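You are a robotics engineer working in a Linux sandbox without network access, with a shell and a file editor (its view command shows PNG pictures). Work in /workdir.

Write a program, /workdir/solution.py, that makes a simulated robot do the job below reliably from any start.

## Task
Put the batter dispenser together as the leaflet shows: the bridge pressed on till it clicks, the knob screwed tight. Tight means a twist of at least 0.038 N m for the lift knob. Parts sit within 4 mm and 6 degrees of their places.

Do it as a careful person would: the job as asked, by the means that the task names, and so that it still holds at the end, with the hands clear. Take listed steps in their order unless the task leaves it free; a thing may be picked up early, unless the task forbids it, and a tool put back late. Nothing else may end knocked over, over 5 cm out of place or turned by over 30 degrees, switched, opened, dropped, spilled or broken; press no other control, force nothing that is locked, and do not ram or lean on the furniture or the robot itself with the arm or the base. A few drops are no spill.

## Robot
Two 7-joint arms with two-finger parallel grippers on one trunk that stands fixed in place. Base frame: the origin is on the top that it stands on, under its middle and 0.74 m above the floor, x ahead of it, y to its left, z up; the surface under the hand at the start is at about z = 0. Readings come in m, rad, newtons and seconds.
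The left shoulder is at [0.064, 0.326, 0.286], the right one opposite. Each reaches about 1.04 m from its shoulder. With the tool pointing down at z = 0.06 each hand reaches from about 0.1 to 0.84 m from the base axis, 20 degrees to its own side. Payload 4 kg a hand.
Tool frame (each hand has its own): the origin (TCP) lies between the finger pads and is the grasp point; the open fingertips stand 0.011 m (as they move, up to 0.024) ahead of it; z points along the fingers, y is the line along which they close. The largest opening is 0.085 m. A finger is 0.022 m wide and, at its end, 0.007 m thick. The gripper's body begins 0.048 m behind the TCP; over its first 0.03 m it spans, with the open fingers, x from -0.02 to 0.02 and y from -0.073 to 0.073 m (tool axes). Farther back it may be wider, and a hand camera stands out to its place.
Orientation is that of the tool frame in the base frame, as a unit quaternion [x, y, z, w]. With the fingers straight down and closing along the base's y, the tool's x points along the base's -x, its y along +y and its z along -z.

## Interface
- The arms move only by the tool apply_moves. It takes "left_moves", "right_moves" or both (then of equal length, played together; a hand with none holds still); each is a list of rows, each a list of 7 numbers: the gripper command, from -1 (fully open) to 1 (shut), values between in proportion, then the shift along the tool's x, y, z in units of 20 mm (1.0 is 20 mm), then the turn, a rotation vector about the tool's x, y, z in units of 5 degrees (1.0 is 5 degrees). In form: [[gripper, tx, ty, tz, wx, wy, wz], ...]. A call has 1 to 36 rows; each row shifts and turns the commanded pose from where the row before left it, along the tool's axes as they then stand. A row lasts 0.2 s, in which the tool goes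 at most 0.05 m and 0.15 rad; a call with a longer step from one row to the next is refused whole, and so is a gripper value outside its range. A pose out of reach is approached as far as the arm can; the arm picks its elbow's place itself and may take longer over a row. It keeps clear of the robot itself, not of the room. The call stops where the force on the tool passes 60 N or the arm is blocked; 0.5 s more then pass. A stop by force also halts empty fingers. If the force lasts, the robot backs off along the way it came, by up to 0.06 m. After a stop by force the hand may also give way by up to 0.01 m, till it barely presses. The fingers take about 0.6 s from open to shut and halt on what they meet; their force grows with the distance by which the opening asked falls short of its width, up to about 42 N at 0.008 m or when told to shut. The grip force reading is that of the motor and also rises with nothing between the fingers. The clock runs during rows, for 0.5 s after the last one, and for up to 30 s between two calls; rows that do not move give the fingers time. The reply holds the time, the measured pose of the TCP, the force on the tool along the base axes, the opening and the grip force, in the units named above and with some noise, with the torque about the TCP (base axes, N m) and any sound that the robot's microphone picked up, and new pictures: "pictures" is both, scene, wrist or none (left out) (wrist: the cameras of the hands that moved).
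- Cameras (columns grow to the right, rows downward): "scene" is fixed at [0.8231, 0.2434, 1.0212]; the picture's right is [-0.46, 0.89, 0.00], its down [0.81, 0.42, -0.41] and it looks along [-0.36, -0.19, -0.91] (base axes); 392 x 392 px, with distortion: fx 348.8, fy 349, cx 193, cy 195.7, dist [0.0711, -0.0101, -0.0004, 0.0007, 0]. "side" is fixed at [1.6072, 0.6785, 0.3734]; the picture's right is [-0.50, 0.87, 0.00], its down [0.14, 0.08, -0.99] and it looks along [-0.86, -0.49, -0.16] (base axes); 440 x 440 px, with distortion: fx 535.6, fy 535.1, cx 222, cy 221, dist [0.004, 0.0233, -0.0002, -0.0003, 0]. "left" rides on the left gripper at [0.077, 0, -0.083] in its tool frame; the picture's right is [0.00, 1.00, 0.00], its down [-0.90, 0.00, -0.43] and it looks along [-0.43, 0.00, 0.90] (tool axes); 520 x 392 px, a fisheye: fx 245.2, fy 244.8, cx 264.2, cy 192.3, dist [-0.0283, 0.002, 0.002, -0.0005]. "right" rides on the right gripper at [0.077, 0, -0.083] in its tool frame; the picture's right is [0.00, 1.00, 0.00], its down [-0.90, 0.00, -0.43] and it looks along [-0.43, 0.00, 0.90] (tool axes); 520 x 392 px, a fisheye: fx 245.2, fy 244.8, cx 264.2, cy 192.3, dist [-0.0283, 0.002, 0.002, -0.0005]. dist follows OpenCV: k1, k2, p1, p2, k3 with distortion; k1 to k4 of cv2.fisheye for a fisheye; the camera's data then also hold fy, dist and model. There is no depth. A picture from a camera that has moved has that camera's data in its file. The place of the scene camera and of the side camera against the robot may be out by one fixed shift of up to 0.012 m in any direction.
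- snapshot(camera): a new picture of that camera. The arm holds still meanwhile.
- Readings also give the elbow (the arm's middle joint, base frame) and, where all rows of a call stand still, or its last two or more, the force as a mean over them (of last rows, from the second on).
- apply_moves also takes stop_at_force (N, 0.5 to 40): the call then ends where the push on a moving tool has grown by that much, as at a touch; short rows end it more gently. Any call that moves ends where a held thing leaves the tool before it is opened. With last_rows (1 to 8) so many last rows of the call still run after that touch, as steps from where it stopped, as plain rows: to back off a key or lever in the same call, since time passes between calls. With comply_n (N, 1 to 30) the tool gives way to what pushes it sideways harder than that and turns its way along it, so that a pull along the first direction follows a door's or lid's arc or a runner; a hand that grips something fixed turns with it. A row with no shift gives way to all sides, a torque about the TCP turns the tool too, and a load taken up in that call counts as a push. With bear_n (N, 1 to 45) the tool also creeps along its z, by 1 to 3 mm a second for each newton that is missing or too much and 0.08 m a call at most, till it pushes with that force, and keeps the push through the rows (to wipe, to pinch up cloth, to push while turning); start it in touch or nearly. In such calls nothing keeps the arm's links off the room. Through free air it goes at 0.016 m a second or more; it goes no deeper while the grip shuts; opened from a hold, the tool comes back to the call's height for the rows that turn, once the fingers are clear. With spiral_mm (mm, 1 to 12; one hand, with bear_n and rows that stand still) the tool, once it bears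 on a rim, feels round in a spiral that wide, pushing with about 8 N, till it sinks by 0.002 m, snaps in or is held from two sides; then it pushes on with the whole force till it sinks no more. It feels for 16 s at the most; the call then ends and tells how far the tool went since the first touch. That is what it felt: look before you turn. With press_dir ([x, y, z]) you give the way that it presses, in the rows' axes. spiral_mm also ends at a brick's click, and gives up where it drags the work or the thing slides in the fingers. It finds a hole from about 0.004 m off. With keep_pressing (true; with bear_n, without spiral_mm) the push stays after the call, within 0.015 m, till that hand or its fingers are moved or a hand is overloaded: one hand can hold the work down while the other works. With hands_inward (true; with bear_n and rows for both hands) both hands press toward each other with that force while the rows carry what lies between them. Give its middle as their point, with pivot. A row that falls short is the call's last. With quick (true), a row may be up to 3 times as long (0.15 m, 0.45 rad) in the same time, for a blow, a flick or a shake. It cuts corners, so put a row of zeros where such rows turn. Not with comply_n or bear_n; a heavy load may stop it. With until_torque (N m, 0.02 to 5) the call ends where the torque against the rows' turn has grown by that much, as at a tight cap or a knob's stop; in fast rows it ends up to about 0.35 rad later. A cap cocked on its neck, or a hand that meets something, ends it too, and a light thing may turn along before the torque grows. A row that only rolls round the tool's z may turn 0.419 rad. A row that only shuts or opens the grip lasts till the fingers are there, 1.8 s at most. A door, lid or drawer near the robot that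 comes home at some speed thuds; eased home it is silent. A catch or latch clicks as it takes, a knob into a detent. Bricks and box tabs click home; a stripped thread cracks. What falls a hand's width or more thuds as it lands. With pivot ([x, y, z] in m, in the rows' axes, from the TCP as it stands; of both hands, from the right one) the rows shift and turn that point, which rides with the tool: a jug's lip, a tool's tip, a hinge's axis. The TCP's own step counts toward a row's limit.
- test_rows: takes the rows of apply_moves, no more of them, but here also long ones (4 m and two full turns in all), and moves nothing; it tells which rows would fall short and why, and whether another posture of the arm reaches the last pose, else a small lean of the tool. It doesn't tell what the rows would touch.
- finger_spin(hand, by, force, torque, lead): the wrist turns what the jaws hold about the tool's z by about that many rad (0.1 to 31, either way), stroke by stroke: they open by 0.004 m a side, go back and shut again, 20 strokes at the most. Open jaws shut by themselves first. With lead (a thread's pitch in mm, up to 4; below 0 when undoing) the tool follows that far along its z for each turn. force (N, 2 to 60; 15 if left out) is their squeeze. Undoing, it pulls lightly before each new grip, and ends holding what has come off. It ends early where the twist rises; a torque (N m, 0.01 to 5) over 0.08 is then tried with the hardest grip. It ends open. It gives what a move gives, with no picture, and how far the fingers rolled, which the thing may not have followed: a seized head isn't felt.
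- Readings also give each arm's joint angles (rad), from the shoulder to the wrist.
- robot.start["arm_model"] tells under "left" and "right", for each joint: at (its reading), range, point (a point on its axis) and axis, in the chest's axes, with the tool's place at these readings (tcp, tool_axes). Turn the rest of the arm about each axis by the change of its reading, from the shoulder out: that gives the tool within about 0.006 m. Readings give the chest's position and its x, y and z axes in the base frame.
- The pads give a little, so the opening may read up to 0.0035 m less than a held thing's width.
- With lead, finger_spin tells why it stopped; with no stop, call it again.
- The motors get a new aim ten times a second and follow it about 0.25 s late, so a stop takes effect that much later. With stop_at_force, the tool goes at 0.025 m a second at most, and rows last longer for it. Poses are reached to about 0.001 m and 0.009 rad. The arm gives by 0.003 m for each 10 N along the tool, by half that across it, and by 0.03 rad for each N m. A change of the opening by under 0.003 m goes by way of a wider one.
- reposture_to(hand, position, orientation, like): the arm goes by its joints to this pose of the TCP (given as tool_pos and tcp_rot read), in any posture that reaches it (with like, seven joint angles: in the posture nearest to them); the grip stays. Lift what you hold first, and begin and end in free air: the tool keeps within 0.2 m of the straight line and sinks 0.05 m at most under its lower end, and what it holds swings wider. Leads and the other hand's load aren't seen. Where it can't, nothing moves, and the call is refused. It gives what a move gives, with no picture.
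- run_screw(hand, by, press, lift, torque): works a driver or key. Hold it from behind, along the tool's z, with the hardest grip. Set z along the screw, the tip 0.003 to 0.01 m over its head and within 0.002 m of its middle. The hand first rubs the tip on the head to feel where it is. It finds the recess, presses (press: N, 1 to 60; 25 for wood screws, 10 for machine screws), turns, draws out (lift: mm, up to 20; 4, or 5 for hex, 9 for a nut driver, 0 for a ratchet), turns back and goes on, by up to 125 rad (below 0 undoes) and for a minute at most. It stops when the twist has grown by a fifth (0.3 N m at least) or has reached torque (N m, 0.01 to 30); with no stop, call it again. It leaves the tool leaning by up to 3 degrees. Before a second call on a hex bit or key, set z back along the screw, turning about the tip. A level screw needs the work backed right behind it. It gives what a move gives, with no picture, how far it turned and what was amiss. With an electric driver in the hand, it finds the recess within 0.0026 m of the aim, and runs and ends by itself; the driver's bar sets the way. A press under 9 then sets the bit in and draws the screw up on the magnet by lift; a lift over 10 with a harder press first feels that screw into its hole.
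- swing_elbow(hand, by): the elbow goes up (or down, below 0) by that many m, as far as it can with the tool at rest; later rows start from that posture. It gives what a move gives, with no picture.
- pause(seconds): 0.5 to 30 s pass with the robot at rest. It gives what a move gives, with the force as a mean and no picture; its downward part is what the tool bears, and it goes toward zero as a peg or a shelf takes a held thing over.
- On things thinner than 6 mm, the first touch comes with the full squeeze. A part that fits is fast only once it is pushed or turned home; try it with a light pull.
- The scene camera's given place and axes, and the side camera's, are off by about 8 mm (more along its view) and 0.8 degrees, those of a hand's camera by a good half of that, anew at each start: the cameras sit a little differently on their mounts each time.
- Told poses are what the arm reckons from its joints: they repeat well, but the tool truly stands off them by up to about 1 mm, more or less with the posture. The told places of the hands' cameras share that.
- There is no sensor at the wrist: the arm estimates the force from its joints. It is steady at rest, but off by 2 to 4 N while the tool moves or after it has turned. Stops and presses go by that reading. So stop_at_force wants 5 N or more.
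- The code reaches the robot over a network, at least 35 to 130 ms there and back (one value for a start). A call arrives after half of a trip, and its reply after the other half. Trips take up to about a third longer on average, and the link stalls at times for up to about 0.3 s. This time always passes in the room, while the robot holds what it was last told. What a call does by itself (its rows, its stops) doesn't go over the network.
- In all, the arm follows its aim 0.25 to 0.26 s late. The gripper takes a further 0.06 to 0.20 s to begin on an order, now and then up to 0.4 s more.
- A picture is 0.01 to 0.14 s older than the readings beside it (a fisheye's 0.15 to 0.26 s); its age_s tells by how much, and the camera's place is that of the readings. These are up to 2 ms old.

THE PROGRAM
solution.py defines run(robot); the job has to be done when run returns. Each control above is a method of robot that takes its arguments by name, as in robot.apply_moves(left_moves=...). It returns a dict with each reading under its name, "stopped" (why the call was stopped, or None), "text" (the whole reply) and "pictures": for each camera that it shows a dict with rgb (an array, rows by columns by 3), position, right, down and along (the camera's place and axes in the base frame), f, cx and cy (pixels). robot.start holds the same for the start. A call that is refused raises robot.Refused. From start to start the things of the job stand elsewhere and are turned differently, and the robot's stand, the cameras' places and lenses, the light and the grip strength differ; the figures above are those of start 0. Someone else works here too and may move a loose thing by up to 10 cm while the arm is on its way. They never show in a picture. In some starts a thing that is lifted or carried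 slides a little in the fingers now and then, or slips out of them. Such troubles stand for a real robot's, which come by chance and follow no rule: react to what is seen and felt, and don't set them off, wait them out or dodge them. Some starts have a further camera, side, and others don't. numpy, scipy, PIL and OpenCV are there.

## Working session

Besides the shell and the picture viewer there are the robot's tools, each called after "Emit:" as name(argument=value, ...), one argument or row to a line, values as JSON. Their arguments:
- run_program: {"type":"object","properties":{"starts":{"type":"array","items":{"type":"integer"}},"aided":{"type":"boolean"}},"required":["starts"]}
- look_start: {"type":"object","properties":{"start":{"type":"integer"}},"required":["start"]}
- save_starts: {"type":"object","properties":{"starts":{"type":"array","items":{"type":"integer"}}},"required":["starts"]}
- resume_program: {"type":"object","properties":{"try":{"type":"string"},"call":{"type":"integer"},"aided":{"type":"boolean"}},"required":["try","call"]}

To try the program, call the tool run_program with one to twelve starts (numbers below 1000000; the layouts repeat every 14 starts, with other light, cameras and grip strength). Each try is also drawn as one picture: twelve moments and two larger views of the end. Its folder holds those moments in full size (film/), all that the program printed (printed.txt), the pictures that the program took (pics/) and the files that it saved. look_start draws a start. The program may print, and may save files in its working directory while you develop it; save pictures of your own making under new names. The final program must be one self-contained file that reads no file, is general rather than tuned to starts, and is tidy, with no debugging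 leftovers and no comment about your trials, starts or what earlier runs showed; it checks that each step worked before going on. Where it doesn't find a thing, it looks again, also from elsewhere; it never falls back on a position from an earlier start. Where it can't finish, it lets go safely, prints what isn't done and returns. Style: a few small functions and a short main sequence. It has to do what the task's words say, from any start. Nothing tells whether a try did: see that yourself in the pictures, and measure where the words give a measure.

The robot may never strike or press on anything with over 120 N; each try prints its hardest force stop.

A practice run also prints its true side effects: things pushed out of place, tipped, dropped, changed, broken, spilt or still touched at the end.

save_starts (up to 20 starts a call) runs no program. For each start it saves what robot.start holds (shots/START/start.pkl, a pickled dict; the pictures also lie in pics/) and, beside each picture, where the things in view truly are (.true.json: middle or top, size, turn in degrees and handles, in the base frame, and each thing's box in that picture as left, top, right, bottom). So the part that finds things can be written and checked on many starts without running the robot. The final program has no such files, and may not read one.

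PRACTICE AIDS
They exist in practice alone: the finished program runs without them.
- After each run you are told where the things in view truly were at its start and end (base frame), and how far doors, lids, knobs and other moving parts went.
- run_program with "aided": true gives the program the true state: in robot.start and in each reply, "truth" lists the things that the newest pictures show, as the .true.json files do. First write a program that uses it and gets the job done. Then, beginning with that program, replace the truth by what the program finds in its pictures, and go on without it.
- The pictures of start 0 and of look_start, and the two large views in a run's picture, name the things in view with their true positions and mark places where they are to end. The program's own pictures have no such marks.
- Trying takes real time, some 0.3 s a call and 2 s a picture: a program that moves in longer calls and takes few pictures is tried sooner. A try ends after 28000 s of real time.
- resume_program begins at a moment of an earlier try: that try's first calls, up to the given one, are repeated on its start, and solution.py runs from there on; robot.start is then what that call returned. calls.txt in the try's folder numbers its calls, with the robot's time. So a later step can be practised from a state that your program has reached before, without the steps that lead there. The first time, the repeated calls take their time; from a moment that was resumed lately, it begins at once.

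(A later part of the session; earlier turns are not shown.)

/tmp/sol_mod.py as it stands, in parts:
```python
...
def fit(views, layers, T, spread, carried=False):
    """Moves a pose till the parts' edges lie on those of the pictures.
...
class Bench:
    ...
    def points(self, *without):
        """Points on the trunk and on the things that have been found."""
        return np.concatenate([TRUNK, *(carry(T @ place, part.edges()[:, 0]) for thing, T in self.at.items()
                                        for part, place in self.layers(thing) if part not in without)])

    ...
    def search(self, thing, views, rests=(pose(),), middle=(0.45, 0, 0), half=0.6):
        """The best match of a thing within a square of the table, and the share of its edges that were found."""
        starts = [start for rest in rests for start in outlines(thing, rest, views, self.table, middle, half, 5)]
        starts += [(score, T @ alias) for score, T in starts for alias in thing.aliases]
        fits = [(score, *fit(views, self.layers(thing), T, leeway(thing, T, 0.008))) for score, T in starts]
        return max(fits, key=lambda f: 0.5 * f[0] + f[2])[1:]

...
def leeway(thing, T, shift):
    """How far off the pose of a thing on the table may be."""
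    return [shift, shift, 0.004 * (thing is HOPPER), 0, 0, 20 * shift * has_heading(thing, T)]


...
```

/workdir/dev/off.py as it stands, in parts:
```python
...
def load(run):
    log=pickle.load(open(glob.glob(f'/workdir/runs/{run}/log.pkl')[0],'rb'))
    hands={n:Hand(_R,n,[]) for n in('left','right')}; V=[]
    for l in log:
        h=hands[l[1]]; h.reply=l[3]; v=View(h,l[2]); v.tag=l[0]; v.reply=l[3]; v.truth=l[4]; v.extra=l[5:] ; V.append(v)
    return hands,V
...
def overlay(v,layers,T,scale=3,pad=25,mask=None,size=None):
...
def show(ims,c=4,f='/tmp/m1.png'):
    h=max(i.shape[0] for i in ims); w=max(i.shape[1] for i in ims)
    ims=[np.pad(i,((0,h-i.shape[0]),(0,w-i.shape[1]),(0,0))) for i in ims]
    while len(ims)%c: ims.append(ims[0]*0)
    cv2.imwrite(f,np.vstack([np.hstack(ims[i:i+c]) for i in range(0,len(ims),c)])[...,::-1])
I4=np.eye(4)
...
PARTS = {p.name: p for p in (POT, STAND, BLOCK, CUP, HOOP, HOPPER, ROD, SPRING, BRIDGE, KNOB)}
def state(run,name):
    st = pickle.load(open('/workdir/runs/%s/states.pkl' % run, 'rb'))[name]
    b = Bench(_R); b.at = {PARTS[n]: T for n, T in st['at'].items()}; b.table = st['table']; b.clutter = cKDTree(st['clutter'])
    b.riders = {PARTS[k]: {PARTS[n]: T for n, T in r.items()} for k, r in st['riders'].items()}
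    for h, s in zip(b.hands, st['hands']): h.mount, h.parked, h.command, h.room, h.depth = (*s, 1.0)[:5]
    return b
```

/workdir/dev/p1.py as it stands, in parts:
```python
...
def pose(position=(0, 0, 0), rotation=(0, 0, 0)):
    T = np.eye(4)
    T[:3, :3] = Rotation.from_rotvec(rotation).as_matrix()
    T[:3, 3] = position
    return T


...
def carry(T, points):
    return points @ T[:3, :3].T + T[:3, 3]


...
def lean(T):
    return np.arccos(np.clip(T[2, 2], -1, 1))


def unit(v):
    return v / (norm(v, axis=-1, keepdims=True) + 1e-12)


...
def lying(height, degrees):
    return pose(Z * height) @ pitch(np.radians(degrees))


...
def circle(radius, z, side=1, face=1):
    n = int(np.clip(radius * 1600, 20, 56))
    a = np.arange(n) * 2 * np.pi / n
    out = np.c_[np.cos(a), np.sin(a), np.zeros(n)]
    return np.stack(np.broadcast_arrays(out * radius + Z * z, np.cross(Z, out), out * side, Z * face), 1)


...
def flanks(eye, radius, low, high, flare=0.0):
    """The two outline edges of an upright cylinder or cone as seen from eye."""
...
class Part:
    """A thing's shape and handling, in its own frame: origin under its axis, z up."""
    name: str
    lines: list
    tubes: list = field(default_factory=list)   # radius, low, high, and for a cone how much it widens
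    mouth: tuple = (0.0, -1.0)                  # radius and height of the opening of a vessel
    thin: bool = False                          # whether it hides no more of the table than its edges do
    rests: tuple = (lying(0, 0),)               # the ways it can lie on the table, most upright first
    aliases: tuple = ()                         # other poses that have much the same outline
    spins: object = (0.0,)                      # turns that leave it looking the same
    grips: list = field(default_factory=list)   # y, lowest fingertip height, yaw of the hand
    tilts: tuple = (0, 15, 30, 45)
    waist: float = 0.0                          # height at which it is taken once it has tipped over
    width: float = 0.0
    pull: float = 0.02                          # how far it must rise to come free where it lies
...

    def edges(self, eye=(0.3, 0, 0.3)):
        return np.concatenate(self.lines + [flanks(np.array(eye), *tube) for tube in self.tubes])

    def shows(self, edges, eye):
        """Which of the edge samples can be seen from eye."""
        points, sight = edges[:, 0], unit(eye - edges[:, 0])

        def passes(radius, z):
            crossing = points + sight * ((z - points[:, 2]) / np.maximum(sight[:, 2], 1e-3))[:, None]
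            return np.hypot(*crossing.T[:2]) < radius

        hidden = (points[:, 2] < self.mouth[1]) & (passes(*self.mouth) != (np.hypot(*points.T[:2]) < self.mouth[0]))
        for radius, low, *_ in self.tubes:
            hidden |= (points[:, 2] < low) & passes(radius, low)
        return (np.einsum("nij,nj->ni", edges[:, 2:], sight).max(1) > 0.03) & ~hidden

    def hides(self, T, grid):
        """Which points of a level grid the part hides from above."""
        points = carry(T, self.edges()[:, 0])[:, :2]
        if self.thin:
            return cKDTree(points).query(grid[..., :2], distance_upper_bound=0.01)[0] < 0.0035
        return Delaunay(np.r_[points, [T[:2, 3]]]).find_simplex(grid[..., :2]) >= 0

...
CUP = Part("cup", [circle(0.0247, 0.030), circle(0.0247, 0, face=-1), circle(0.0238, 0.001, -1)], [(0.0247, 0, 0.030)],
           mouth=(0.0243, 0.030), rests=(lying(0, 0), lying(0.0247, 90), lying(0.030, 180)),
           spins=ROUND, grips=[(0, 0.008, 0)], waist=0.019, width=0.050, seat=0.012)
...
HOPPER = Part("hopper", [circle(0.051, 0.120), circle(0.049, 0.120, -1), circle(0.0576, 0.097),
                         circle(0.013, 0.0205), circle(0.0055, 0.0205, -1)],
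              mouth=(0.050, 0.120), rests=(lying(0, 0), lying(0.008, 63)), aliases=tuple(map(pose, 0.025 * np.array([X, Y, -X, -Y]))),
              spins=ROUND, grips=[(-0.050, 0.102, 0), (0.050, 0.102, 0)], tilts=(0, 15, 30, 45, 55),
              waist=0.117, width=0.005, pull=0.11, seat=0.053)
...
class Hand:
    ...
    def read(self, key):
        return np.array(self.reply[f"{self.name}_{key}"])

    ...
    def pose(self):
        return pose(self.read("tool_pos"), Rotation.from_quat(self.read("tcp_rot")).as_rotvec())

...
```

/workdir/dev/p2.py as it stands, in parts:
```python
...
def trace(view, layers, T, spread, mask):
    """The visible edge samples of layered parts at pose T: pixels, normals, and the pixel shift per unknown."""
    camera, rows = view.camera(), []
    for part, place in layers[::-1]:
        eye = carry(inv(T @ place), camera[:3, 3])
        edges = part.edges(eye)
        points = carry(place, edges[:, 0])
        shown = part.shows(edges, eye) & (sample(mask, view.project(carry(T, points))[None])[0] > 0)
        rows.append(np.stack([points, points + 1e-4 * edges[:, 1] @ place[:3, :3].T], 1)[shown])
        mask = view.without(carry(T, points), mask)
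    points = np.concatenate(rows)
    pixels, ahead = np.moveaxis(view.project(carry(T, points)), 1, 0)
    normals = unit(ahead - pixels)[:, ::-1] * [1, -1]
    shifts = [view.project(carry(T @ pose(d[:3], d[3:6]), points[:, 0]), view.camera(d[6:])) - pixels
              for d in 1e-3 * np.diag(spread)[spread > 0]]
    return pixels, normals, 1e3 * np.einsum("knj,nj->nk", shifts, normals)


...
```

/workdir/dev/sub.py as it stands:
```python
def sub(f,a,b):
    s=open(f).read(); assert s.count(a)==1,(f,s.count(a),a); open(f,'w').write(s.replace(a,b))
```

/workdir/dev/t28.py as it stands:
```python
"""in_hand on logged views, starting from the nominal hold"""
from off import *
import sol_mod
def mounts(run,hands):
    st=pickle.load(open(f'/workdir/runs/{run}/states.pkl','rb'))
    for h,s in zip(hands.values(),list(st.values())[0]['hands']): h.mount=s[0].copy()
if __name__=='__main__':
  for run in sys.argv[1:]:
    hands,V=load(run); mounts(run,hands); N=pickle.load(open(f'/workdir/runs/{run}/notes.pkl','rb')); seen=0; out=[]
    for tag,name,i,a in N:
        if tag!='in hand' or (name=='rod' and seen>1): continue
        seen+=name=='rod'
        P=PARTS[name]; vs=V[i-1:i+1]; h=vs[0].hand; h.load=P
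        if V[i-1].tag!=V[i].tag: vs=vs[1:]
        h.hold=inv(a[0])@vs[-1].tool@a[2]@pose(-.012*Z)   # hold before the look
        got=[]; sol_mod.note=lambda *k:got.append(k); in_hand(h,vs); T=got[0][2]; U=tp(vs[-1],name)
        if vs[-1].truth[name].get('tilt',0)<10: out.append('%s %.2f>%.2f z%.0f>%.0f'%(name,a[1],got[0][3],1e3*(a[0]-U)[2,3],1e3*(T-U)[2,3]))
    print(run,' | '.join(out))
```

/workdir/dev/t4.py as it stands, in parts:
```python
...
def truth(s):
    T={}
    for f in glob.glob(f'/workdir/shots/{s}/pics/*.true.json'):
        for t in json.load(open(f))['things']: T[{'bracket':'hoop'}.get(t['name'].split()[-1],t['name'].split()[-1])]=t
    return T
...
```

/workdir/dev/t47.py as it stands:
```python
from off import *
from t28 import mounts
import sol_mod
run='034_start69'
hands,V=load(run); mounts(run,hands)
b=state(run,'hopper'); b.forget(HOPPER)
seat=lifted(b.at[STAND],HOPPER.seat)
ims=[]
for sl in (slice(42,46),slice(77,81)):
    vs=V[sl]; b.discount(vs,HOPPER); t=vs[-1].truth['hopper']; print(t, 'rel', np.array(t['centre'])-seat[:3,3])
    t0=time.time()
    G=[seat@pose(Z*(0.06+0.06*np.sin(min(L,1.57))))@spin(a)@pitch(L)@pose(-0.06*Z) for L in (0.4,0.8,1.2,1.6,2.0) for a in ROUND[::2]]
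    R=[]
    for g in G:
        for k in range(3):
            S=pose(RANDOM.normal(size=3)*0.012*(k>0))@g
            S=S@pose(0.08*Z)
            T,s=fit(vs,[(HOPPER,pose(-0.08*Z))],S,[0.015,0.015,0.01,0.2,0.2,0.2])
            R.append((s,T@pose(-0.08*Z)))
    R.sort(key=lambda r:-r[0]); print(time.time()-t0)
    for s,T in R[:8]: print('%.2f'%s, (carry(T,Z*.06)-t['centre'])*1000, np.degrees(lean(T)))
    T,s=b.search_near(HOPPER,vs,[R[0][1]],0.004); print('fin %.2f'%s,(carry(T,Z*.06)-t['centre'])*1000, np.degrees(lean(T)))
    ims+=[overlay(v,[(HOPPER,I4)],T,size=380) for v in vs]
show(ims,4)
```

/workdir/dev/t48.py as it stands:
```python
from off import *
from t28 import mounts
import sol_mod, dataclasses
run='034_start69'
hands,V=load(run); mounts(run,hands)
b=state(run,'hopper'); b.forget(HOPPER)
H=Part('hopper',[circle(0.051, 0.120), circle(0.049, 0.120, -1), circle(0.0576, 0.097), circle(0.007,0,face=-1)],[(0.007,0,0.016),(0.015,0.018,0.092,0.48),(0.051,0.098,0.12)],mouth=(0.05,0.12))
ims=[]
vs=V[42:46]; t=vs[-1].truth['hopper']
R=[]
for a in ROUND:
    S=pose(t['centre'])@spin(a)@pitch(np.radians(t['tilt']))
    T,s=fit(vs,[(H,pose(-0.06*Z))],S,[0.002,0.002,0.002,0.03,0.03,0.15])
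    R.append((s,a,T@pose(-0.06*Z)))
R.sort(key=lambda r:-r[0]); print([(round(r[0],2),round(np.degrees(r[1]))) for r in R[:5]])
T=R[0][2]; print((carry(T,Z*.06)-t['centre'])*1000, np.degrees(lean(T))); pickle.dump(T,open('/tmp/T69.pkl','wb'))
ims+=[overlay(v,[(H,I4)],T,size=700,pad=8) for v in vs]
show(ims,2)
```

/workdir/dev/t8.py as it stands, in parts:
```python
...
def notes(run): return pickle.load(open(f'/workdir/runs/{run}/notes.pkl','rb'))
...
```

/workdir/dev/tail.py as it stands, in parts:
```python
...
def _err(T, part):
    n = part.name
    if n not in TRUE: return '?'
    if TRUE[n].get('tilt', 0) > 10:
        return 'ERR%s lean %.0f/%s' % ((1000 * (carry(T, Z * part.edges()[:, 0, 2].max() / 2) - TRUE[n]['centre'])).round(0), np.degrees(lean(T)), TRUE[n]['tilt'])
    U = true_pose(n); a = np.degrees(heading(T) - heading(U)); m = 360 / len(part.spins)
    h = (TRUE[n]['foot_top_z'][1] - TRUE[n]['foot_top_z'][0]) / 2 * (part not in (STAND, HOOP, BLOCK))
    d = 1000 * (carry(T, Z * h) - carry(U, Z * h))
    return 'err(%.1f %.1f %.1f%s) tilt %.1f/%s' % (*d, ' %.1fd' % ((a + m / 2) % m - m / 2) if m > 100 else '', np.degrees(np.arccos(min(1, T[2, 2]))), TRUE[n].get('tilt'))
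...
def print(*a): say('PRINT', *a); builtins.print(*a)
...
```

View /tmp/m1.png

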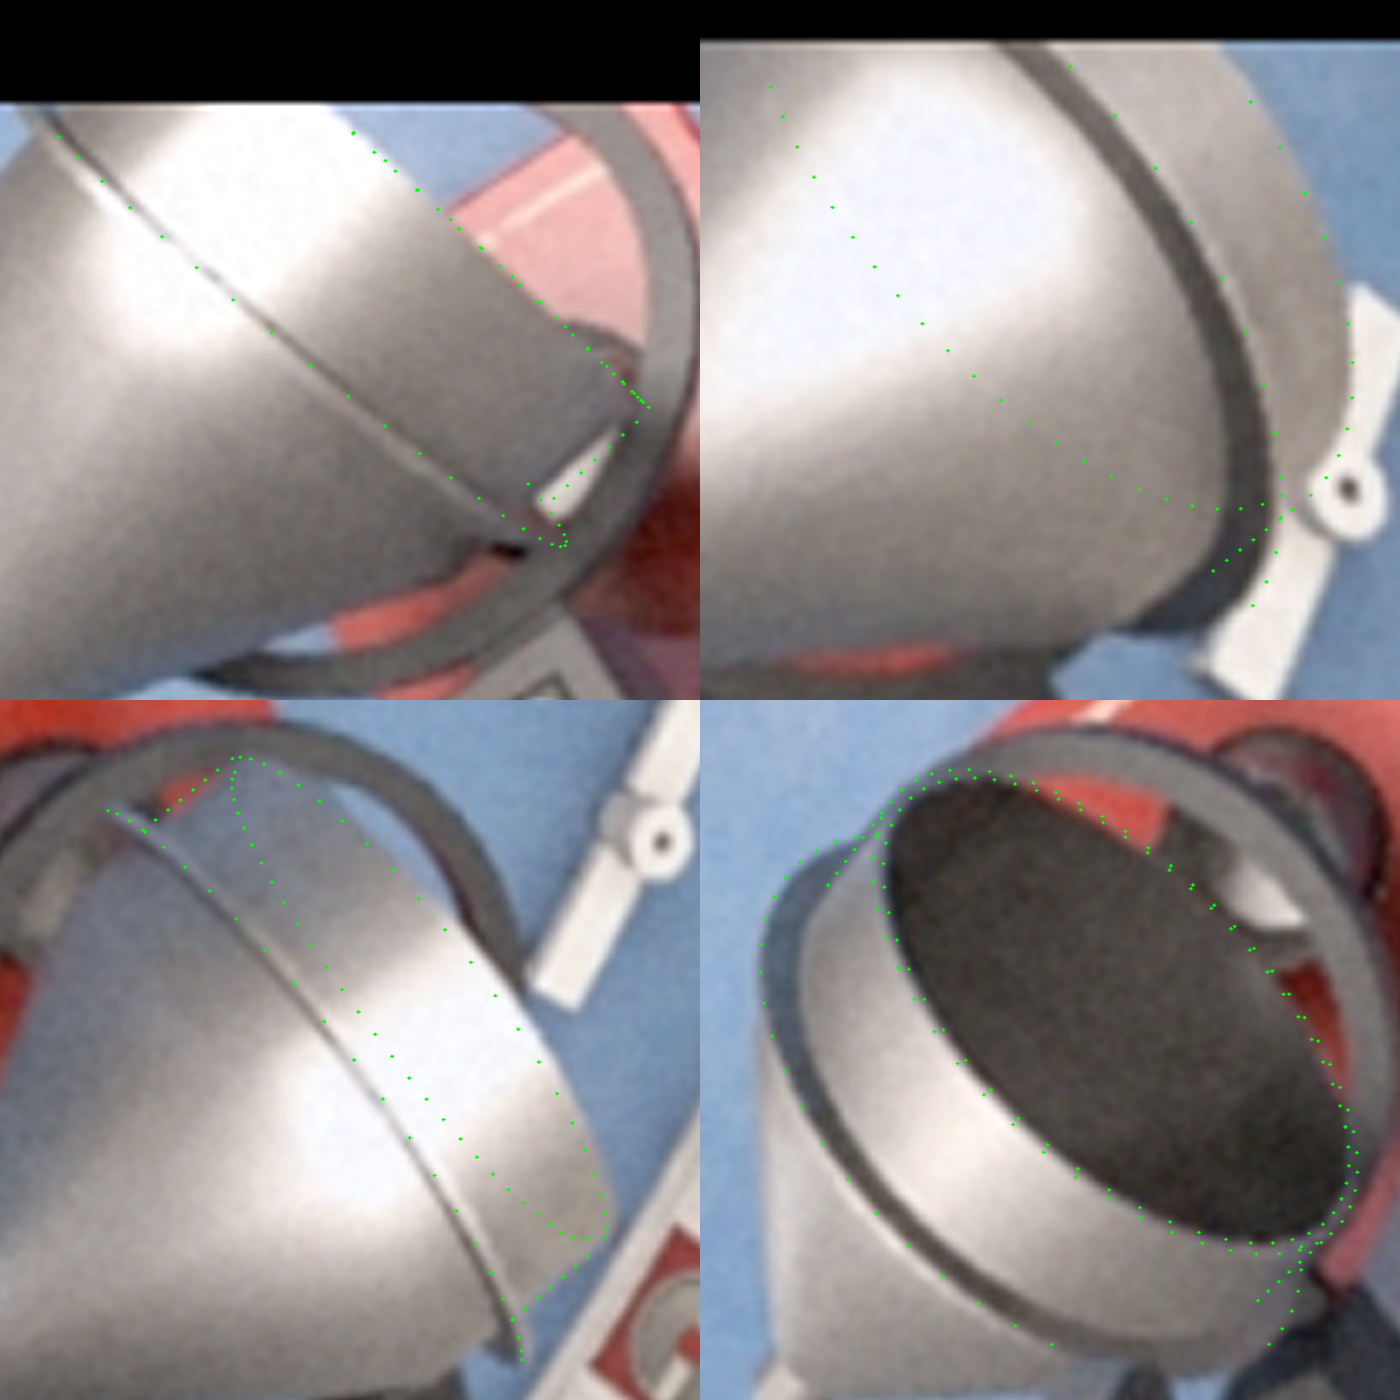

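```bash
cd /workdir/dev; python - <<'E'
from sub import sub
s=open('p1.py').read()
a=s.index('        points, sight = edges[:, 0], unit(eye - edges[:, 0])\n'); b=s.index('    def hides(self')
s=s[:a]+'''        points, sight = edges[:, 0], unit(eye - edges[:, 0])
        shown = np.einsum("nij,nj->ni", edges[:, 2:], sight).max(1) > 0.03
        if self.wall:
            x, y, z = (points + sight * np.arange(0.002, 0.13, 0.003)[:, None, None]).T
            inside = np.hypot(x, y) < np.interp(z, *self.wall)
            return shown & ~(np.diff(inside) & (z[:, 1:] > 0) & (z[:, 1:] < self.wall[0][-1])).any(1)
        for radius, low, _ in self.tubes:
            crossing = points + sight * ((low - points[:, 2]) / np.maximum(sight[:, 2], 1e-3))[:, None]
            shown &= (points[:, 2] >= low) | (np.hypot(*crossing.T[:2]) >= radius)
        return shown

'''+s[b:]
open('p1.py','w').write(s)
sub('p1.py',"    mouth: tuple = (0.0, -1.0)                  # radius and height of the opening of a vessel\n","    wall: tuple = ()                            # heights and radii along the wall of a vessel\n")
sub('p1.py',"mouth=(0.0243, 0.030), ","wall=((0, 0.030), (0.0243, 0.0243)), ")
sub('p1.py','''                         circle(0.013, 0.0205), circle(0.0055, 0.0205, -1)],
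              mouth=(0.050, 0.120), rests''','''                         circle(0.013, 0.0205), circle(0.0055, 0.0205, -1)],
              [(0.007, 0, 0.016), (0.015, 0.018, 0.090, 0.47)], wall=((0.016, 0.018, 0.094, 0.120), (0.006, 0.014, 0.050, 0.050)),
              rests''')
E
sed -i "s/^H=Part.*/H=HOPPER/" t48.py; python t48.py
```

```text
[(np.float64(0.66), 345), (np.float64(0.66), 330), (np.float64(0.65), 315), (np.float64(0.62), 300), (np.float64(0.41), 195)]
[-1.3836 -0.1976 -2.061 ] 92.950379529303
```

View /tmp/m1.png

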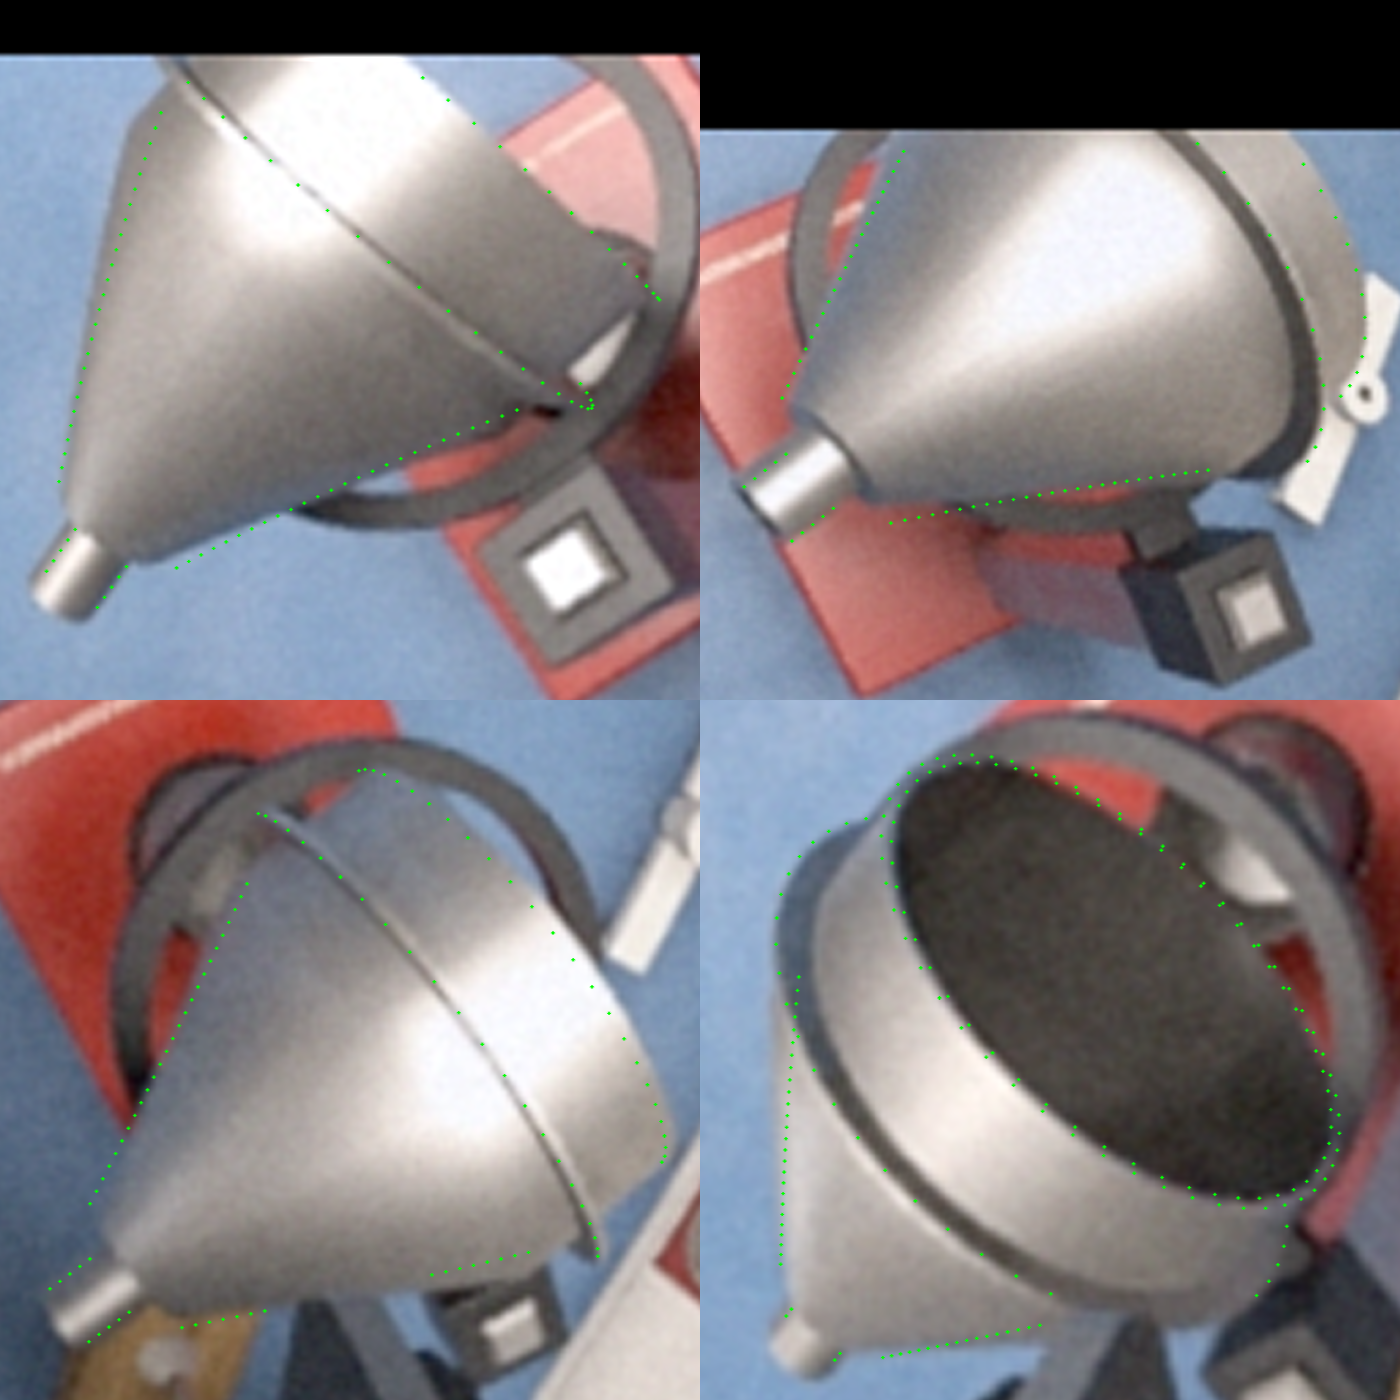

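```bash
cd /workdir/dev; cat > t49.py <<'E'
from off import *
from t28 import mounts
import dataclasses
run='034_start69'
hands,V=load(run); mounts(run,hands)
vs=V[42:46]; T0=pickle.load(open('/tmp/T69.pkl','rb'))
R=[]
for r0 in (0.011,0.012,0.013,0.014):
  for r1 in (0.046,0.047,0.048,0.049,0.050):
    H=dataclasses.replace(HOPPER,tubes=[(0.0062,0,0.014),(r0,0.018,0.082,(r1-r0)/0.064)],wall=((0.014,0.016,0.086,0.120),(0.005,0.009,0.049,0.050)))
    T,s=fit(vs,[(H,pose(-0.06*Z))],T0@pose(.06*Z),[0.002,0.002,0.002,0.03,0.03,0.03])
    R.append((s,r0,r1,H,T@pose(-.06*Z)))
R.sort(key=lambda r:-r[0]); print([np.round(r[:3],3) for r in R[:6]])
H,T=R[0][3:]; t=vs[-1].truth['hopper'];print((carry(T,Z*.06)-t['centre'])*1000, np.degrees(lean(T)))
show([overlay(v,[(H,I4)],T,size=600,pad=8) for v in vs],2)
E
python t49.py
```

```text
[array([0.806, 0.012, 0.049]), array([0.8  , 0.011, 0.05 ]), array([0.789, 0.013, 0.049]), array([0.786, 0.012, 0.05 ]), array([0.781, 0.014, 0.049]), array([0.775, 0.013, 0.05 ])]
[-1.5426  0.0521 -0.9884] 93.50774844968079
```

View /tmp/m1.png

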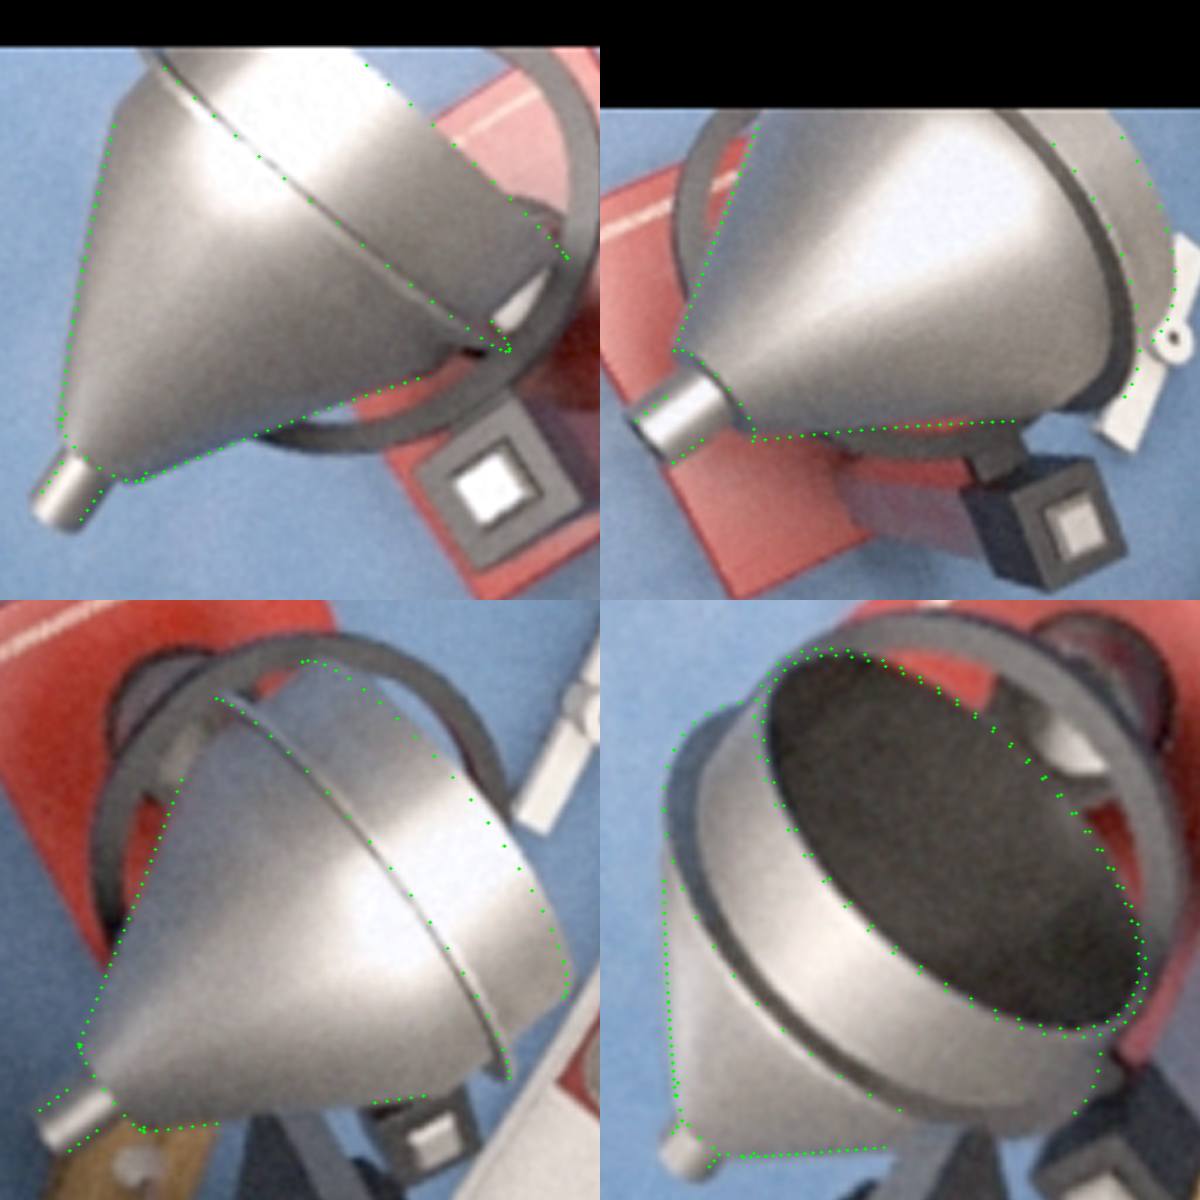

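```bash
cd /workdir/dev; python - <<'E'
from sub import sub
sub('p1.py',"[(0.007, 0, 0.016), (0.015, 0.018, 0.090, 0.47)], wall=((0.016, 0.018, 0.094, 0.120), (0.006, 0.014, 0.050, 0.050)),","[(0.0064, 0, 0.014), (0.012, 0.018, 0.082, 0.58)], wall=((0.016, 0.018, 0.085, 0.120), (0.005, 0.011, 0.050, 0.050)),")
sub('p1.py',"np.arange(0.002, 0.13, 0.003)","np.arange(0.004, 0.13, 0.003)")
E
cat > t50.py <<'E'
from off import *
from t28 import mounts
for run in sys.argv[1:]:
    hands,V=load(run); mounts(run,hands); N=pickle.load(open(f'/workdir/runs/{run}/notes.pkl','rb')); out=[]
    for tag,name,i,a in N:
        if name not in('hopper','cup') or tag not in('stock','locate','seat','near'): continue
        P=PARTS[name]; n=dict(stock=16,locate=1,seat=2,near=4)[tag]; vs=V[i-n+1:i+1]
        if tag=='stock':
            b=state(run,'cup'); T,s=b.search(P,vs)
        else: T,s=fit(vs,[(P,I4)],a[0],leeway(P,a[0],0.002))
        out.append('%s%s %.2f>%.2f d%.0f'%(name[0],tag[:3],a[1],s,1e3*norm((T-a[0])[:3,3])))
    print(run,' | '.join(out[:14]))
E
(python t50.py 034_start56 034_start58 034_start59 034_start61 034_start62 > /tmp/a.txt &  python t50.py 034_start67 034_start68 034_start69 034_start72 034_start74 > /tmp/b.txt; wait); cat /tmp/a.txt /tmp/b.txt
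```

```text
034_start56 csto 0.90>0.91 d0 | hsto 0.90>0.65 d1 | cloc 0.92>0.88 d0 | cloc 0.87>0.79 d0 | cnea 0.79>0.88 d0 | cloc 0.86>0.93 d1 | cloc 0.86>0.87 d0 | cnea 0.76>0.88 d0 | cloc 0.89>0.95 d1 | cloc 0.88>0.90 d0 | csea 0.93>0.69 d6 | hloc 0.86>0.86 d0 | hloc 0.88>0.88 d0 | hnea 0.99>0.95 d1
034_start58 csto 0.94>0.93 d0 | hsto 0.91>0.67 d1 | cloc 0.96>0.88 d0 | cloc 0.87>0.76 d0 | csea 0.88>0.78 d3 | hloc 0.87>0.87 d0 | hloc 0.89>0.89 d0 | hsea 0.91>0.91 d0
034_start59 csto 0.82>0.85 d0 | hsto 0.86>0.60 d1 | cloc 0.78>0.77 d0 | cloc 0.73>0.71 d0 | csea 0.83>0.59 d5 | hloc 0.87>0.87 d0 | hloc 0.92>0.90 d0 | hsea 0.92>0.91 d0
034_start61 csto 0.91>0.92 d0 | hsto 0.82>0.64 d1 | cloc 0.78>0.70 d0 | cloc 0.73>0.69 d0 | csea 0.71>0.70 d1 | hloc 0.94>0.92 d0 | hloc 0.97>0.97 d0 | hsea 0.86>0.86 d1
034_start62 csto 0.85>0.85 d0 | hsto 0.87>0.63 d1 | cloc 0.89>0.86 d0 | cloc 0.72>0.70 d0 | csea 0.74>0.69 d1 | hloc 0.94>0.95 d0 | hloc 0.93>0.93 d0 | hsea 0.91>0.92 d0
034_start67 csto 0.92>0.92 d0 | hsto 0.90>0.70 d1 | cloc 0.93>0.87 d0 | cloc 0.83>0.76 d0 | csea 0.95>0.94 d0 | hloc 0.88>0.89 d0 | hloc 0.85>0.85 d0 | hsea 0.94>0.94 d0
034_start68 csto 0.92>0.92 d0 | hsto 0.92>0.88 d1 | cloc 0.95>0.92 d0 | cloc 0.81>0.73 d0 | cloc 0.82>0.79 d0 | cloc 0.84>0.85 d0 | csea 0.85>0.83 d0 | hloc 0.82>0.81 d0 | hloc 0.83>0.83 d0 | hsea 0.88>0.88 d0
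034_start69 csto 0.85>0.87 d0 | hsto 0.82>0.79 d0 | cloc 0.83>0.76 d0 | cloc 0.81>0.72 d0 | csea 0.76>0.63 d5 | hloc 0.87>0.87 d0 | hloc 0.81>0.82 d0 | hnea 0.46>0.41 d0 | hnea 0.67>0.58 d3 | hloc 0.67>0.69 d0 | hloc 0.65>0.64 d0 | hloc 0.64>0.65 d0 | hloc 0.60>0.63 d0 | hloc 0.60>0.60 d0
034_start72 csto 0.93>0.92 d0 | hsto 0.92>0.70 d1 | cloc 0.89>0.83 d0 | cloc 0.84>0.73 d0 | csea 0.91>0.55 d6 | hloc 0.85>0.85 d0 | hloc 0.83>0.82 d0 | hsea 0.89>0.89 d0
034_start74 csto 0.87>0.87 d0 | hsto 0.84>0.65 d1 | cloc 0.88>0.80 d0 | cloc 0.74>0.72 d0 | csea 0.79>0.78 d0 | hloc 0.94>0.94 d1 | hloc 0.96>0.95 d0 | hsea 0.90>0.88 d0
```

```bash
cd /workdir/dev; python - <<'E'
from sub import sub
sub('p1.py',"wall=((0.016, 0.018, 0.085, 0.120), (0.005, 0.011, 0.050, 0.050)),","wall=((0.016, 0.018, 0.085, 0.120), (0.005, 0.0118, 0.050, 0.050)),")
sub('p1.py',"np.arange(0.004, 0.13, 0.003)","np.arange(0, 0.13, 0.002)")
sub('p1.py','''    def edges(self, eye=(0.3, 0, 0.3)):
        return np.concatenate(self.lines + [flanks(np.array(eye), *tube) for tube in self.tubes])
''','''    def edges(self, eye=(0.3, 0, 0.3), upright=False):
        return np.concatenate(self.lines + [flanks(np.array(eye), *tube) for tube in self.tubes if not (upright and self.potted)])
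''')
sub('p1.py',"    thin: bool = False ","    potted: bool = False                        # whether it may stand in something that hides its sides\n    thin: bool = False ")
sub('p1.py',"              rests=(lying(0, 0), lying(0.008, 63)),","              potted=True, rests=(lying(0, 0), lying(0.008, 63)),")
sub('p2.py',"edges = part.edges(eye)\n","edges = part.edges(eye, lean(T @ place) < 0.3)\n")
E
(python t50.py 034_start56 034_start58 034_start59 > /tmp/a.txt &  python t50.py 034_start68 034_start69 034_start72 > /tmp/b.txt; wait); cat /tmp/a.txt /tmp/b.txt; python t47.py
```

```text
034_start56 csto 0.90>0.90 d0 | hsto 0.90>0.90 d1 | cloc 0.92>0.93 d0 | cloc 0.87>0.87 d0 | cnea 0.79>0.86 d0 | cloc 0.86>0.93 d0 | cloc 0.86>0.86 d0 | cnea 0.76>0.89 d0 | cloc 0.89>0.95 d1 | cloc 0.88>0.90 d0 | csea 0.93>0.69 d6 | hloc 0.86>0.87 d0 | hloc 0.88>0.88 d0 | hnea 0.99>0.91 d1
034_start58 csto 0.94>0.94 d0 | hsto 0.91>0.90 d0 | cloc 0.96>0.95 d0 | cloc 0.87>0.86 d0 | csea 0.88>0.78 d3 | hloc 0.87>0.87 d0 | hloc 0.89>0.89 d0 | hsea 0.91>0.92 d0
034_start59 csto 0.82>0.82 d0 | hsto 0.86>0.86 d0 | cloc 0.78>0.77 d0 | cloc 0.73>0.71 d0 | csea 0.83>0.61 d5 | hloc 0.87>0.87 d0 | hloc 0.92>0.90 d0 | hsea 0.92>0.92 d0
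034_start68 csto 0.92>0.92 d0 | hsto 0.92>0.92 d1 | cloc 0.95>0.94 d0 | cloc 0.81>0.81 d0 | cloc 0.82>0.79 d0 | cloc 0.84>0.85 d0 | csea 0.85>0.83 d0 | hloc 0.82>0.82 d0 | hloc 0.83>0.83 d0 | hsea 0.88>0.88 d0
034_start69 csto 0.85>0.85 d0 | hsto 0.82>0.83 d0 | cloc 0.83>0.84 d0 | cloc 0.81>0.82 d0 | csea 0.76>0.63 d5 | hloc 0.87>0.87 d0 | hloc 0.81>0.82 d0 | hnea 0.46>0.46 d1 | hnea 0.67>0.59 d3 | hloc 0.67>0.68 d0 | hloc 0.65>0.65 d0 | hloc 0.64>0.65 d0 | hloc 0.60>0.62 d0 | hloc 0.60>0.60 d0
034_start72 csto 0.93>0.93 d0 | hsto 0.92>0.92 d0 | cloc 0.89>0.89 d0 | cloc 0.84>0.83 d0 | csea 0.91>0.90 d0 | hloc 0.85>0.85 d0 | hloc 0.83>0.82 d0 | hsea 0.89>0.89 d0
{'name': 'batter hopper', 'centre': [0.458, 0.039, 0.174], 'size': [0.114, 0.114, 0.12], 'yaw': 64.0, 'tilt': 93, 'foot_top_z': [0.097, 0.251]} rel [-0.0262  0.0168  0.121 ]
13.185680150985718
0.71 [-1.5596 -0.2147 -1.4243] 93.22144577486735
0.71 [-1.3866  0.6165 -0.8082] 93.69765386113043
0.47 [-0.4191 -3.9105  4.9113] 94.88687870643439
0.38 [29.7631 -7.6176 13.1176] 121.63344527180575
0.37 [31.5774  1.0942  1.3506] 96.71826078900087
0.37 [47.6179 -1.3312  0.9908] 108.76699305177412
0.37 [ 26.1937 -38.2647  -6.4638] 124.11269178930579
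0.36 [  3.7058  -8.3914 -25.0247] 62.244606211525884
fin 0.73 [-1.4467  0.1295 -0.9237] 93.48470567841399
{'name': 'batter hopper', 'centre': [0.458, 0.028, 0.173], 'size': [0.114, 0.114, 0.12], 'yaw': 37.0, 'tilt': 82, 'foot_top_z': [0.1, 0.246]} rel [-0.0262  0.0058  0.12  ]
12.0547354221344
0.76 [-1.647  -0.4816 -0.6922] 82.68125969043423
0.44 [  6.6695  -2.5682 -15.4663] 71.52713523093519
0.42 [  9.6816 -10.2035   4.7493] 119.11394650887178
0.42 [  8.2403 -10.8258   1.7924] 118.30680326074709
0.42 [ 8.2032 -1.0467  9.0976] 114.33125335165424
0.42 [-2.5558 -0.5159  1.6529] 72.24453726166631
0.41 [  9.4864 -17.1097  -4.9794] 122.41165512290324
0.38 [ 10.9607 -18.1283  -3.8084] 71.75413654527162
fin 0.77 [-1.5455 -0.679  -0.361 ] 82.81525520676577
```

```bash
cd /workdir/dev; cat > t51.py <<'E'
from off import *
from t28 import mounts
import dataclasses
F=dataclasses.replace(HOPPER,lines=HOPPER.lines[2:])
for f in sorted(glob.glob('/workdir/runs/*/notes.pkl')):
    run=f.split('/')[-2]
    try: N=pickle.load(open(f,'rb'))
    except Exception: continue
    N=[n for n in N if n[0]=='near' and n[1]=='hopper']
    if not N: continue
    hands,V=load(run)
    try: mounts(run,hands)
    except Exception as e: print(run,'no mounts'); continue
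    for tag,name,i,a in N:
        vs=V[i-3:i+1]; t=vs[-1].truth['hopper']
        T=a[0]
        for k in range(2):
            T,s=fit(vs,[(HOPPER,pose(-.09*Z))],T@pose(.09*Z),[0.003,0.003,0.003,.08,.08,.08]); T=T@pose(-.09*Z)
        s2=fit(vs,[(F,I4)],T,[1e-4,1e-4,1e-4])[1]
        print(run,i,'old %.2f new %.2f flange %.2f'%(a[1],s,s2),'err',(1e3*(carry(T,Z*.06)-t['centre'])).round(),'lean %.0f/%s'%(np.degrees(lean(T)),t['tilt']))
E
python t51.py
```

```text
025_start23 31 old 0.78 new 0.44 flange 0.52 err [-1. -1.  1.] lean 63/63
027_start33 41 old 0.75 new 0.56 flange 0.64 err [-1. -1. -4.] lean 14/13
027_start33 45 old 0.72 new 0.81 flange 0.87 err [-0.  0. -1.] lean 14/13
027_start33 49 old 0.68 new 0.80 flange 0.90 err [-0.  0. -1.] lean 14/13
027_start40 43 old 0.86 new 0.51 flange 0.57 err [ 1. -1.  3.] lean 63/63
028_start28 42 old 0.82 new 0.89 flange 0.91 err [-2. -1. -1.] lean 64/63
034_start56 45 old 0.99 new 0.98 flange 0.97 err [ 0.  1. -4.] lean 3/0
034_start69 45 old 0.46 new 0.48 flange 0.42 err [ 206. -257. -127.] lean 13/93
034_start69 57 old 0.67 new 0.75 flange 0.69 err [ 430.  -69. -109.] lean 30/93
034_start69 80 old 0.51 new 0.43 flange 0.33 err [-321.  234. -148.] lean 72/82
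034_start69 92 old 0.41 new 0.40 flange 0.27 err [-297.  247. -121.] lean 11/82
034_start69 97 old 0.48 new 0.29 flange 0.12 err [-392.  292. -138.] lean 78/82
034_start69 101 old 0.42 new 0.28 flange 0.16 err [-373.  299. -144.] lean 81/82
034_start69 113 old 0.40 new 0.41 flange 0.27 err [-297.  245. -121.] lean 9/82
```

```bash
cd /workdir/dev; cat > t52.py <<'E'
from off import *
from t28 import mounts
ims=[]
for run,j in (('025_start23',31),('027_start40',43),('034_start69',57)):
    N=pickle.load(open(f'/workdir/runs/{run}/notes.pkl','rb'))
    hands,V=load(run); mounts(run,hands)
    tag,name,i,a=[n for n in N if n[0]=='near' and n[1]=='hopper' and n[2]==j][0]
    vs=V[i-3:i+1]; T=a[0]
    print(fit(vs,[(HOPPER,I4)],T,[1e-4]*3)[1])
    for k in range(2):
        T,s=fit(vs,[(HOPPER,pose(-.09*Z))],T@pose(.09*Z),[0.003,0.003,0.003,.08,.08,.08]); T=T@pose(-.09*Z); print(s)
    ims+=[overlay(v,[(HOPPER,I4)],T,size=380,pad=12) for v in vs]
show(ims,4)
E
python t52.py
```

```text
0.4577836411609499
0.4493927125506073
0.44399460188933876
0.5018633540372671
0.5031055900621118
0.506832298136646
0.45410628019323673
0.6728395061728395
0.7469135802469136
```

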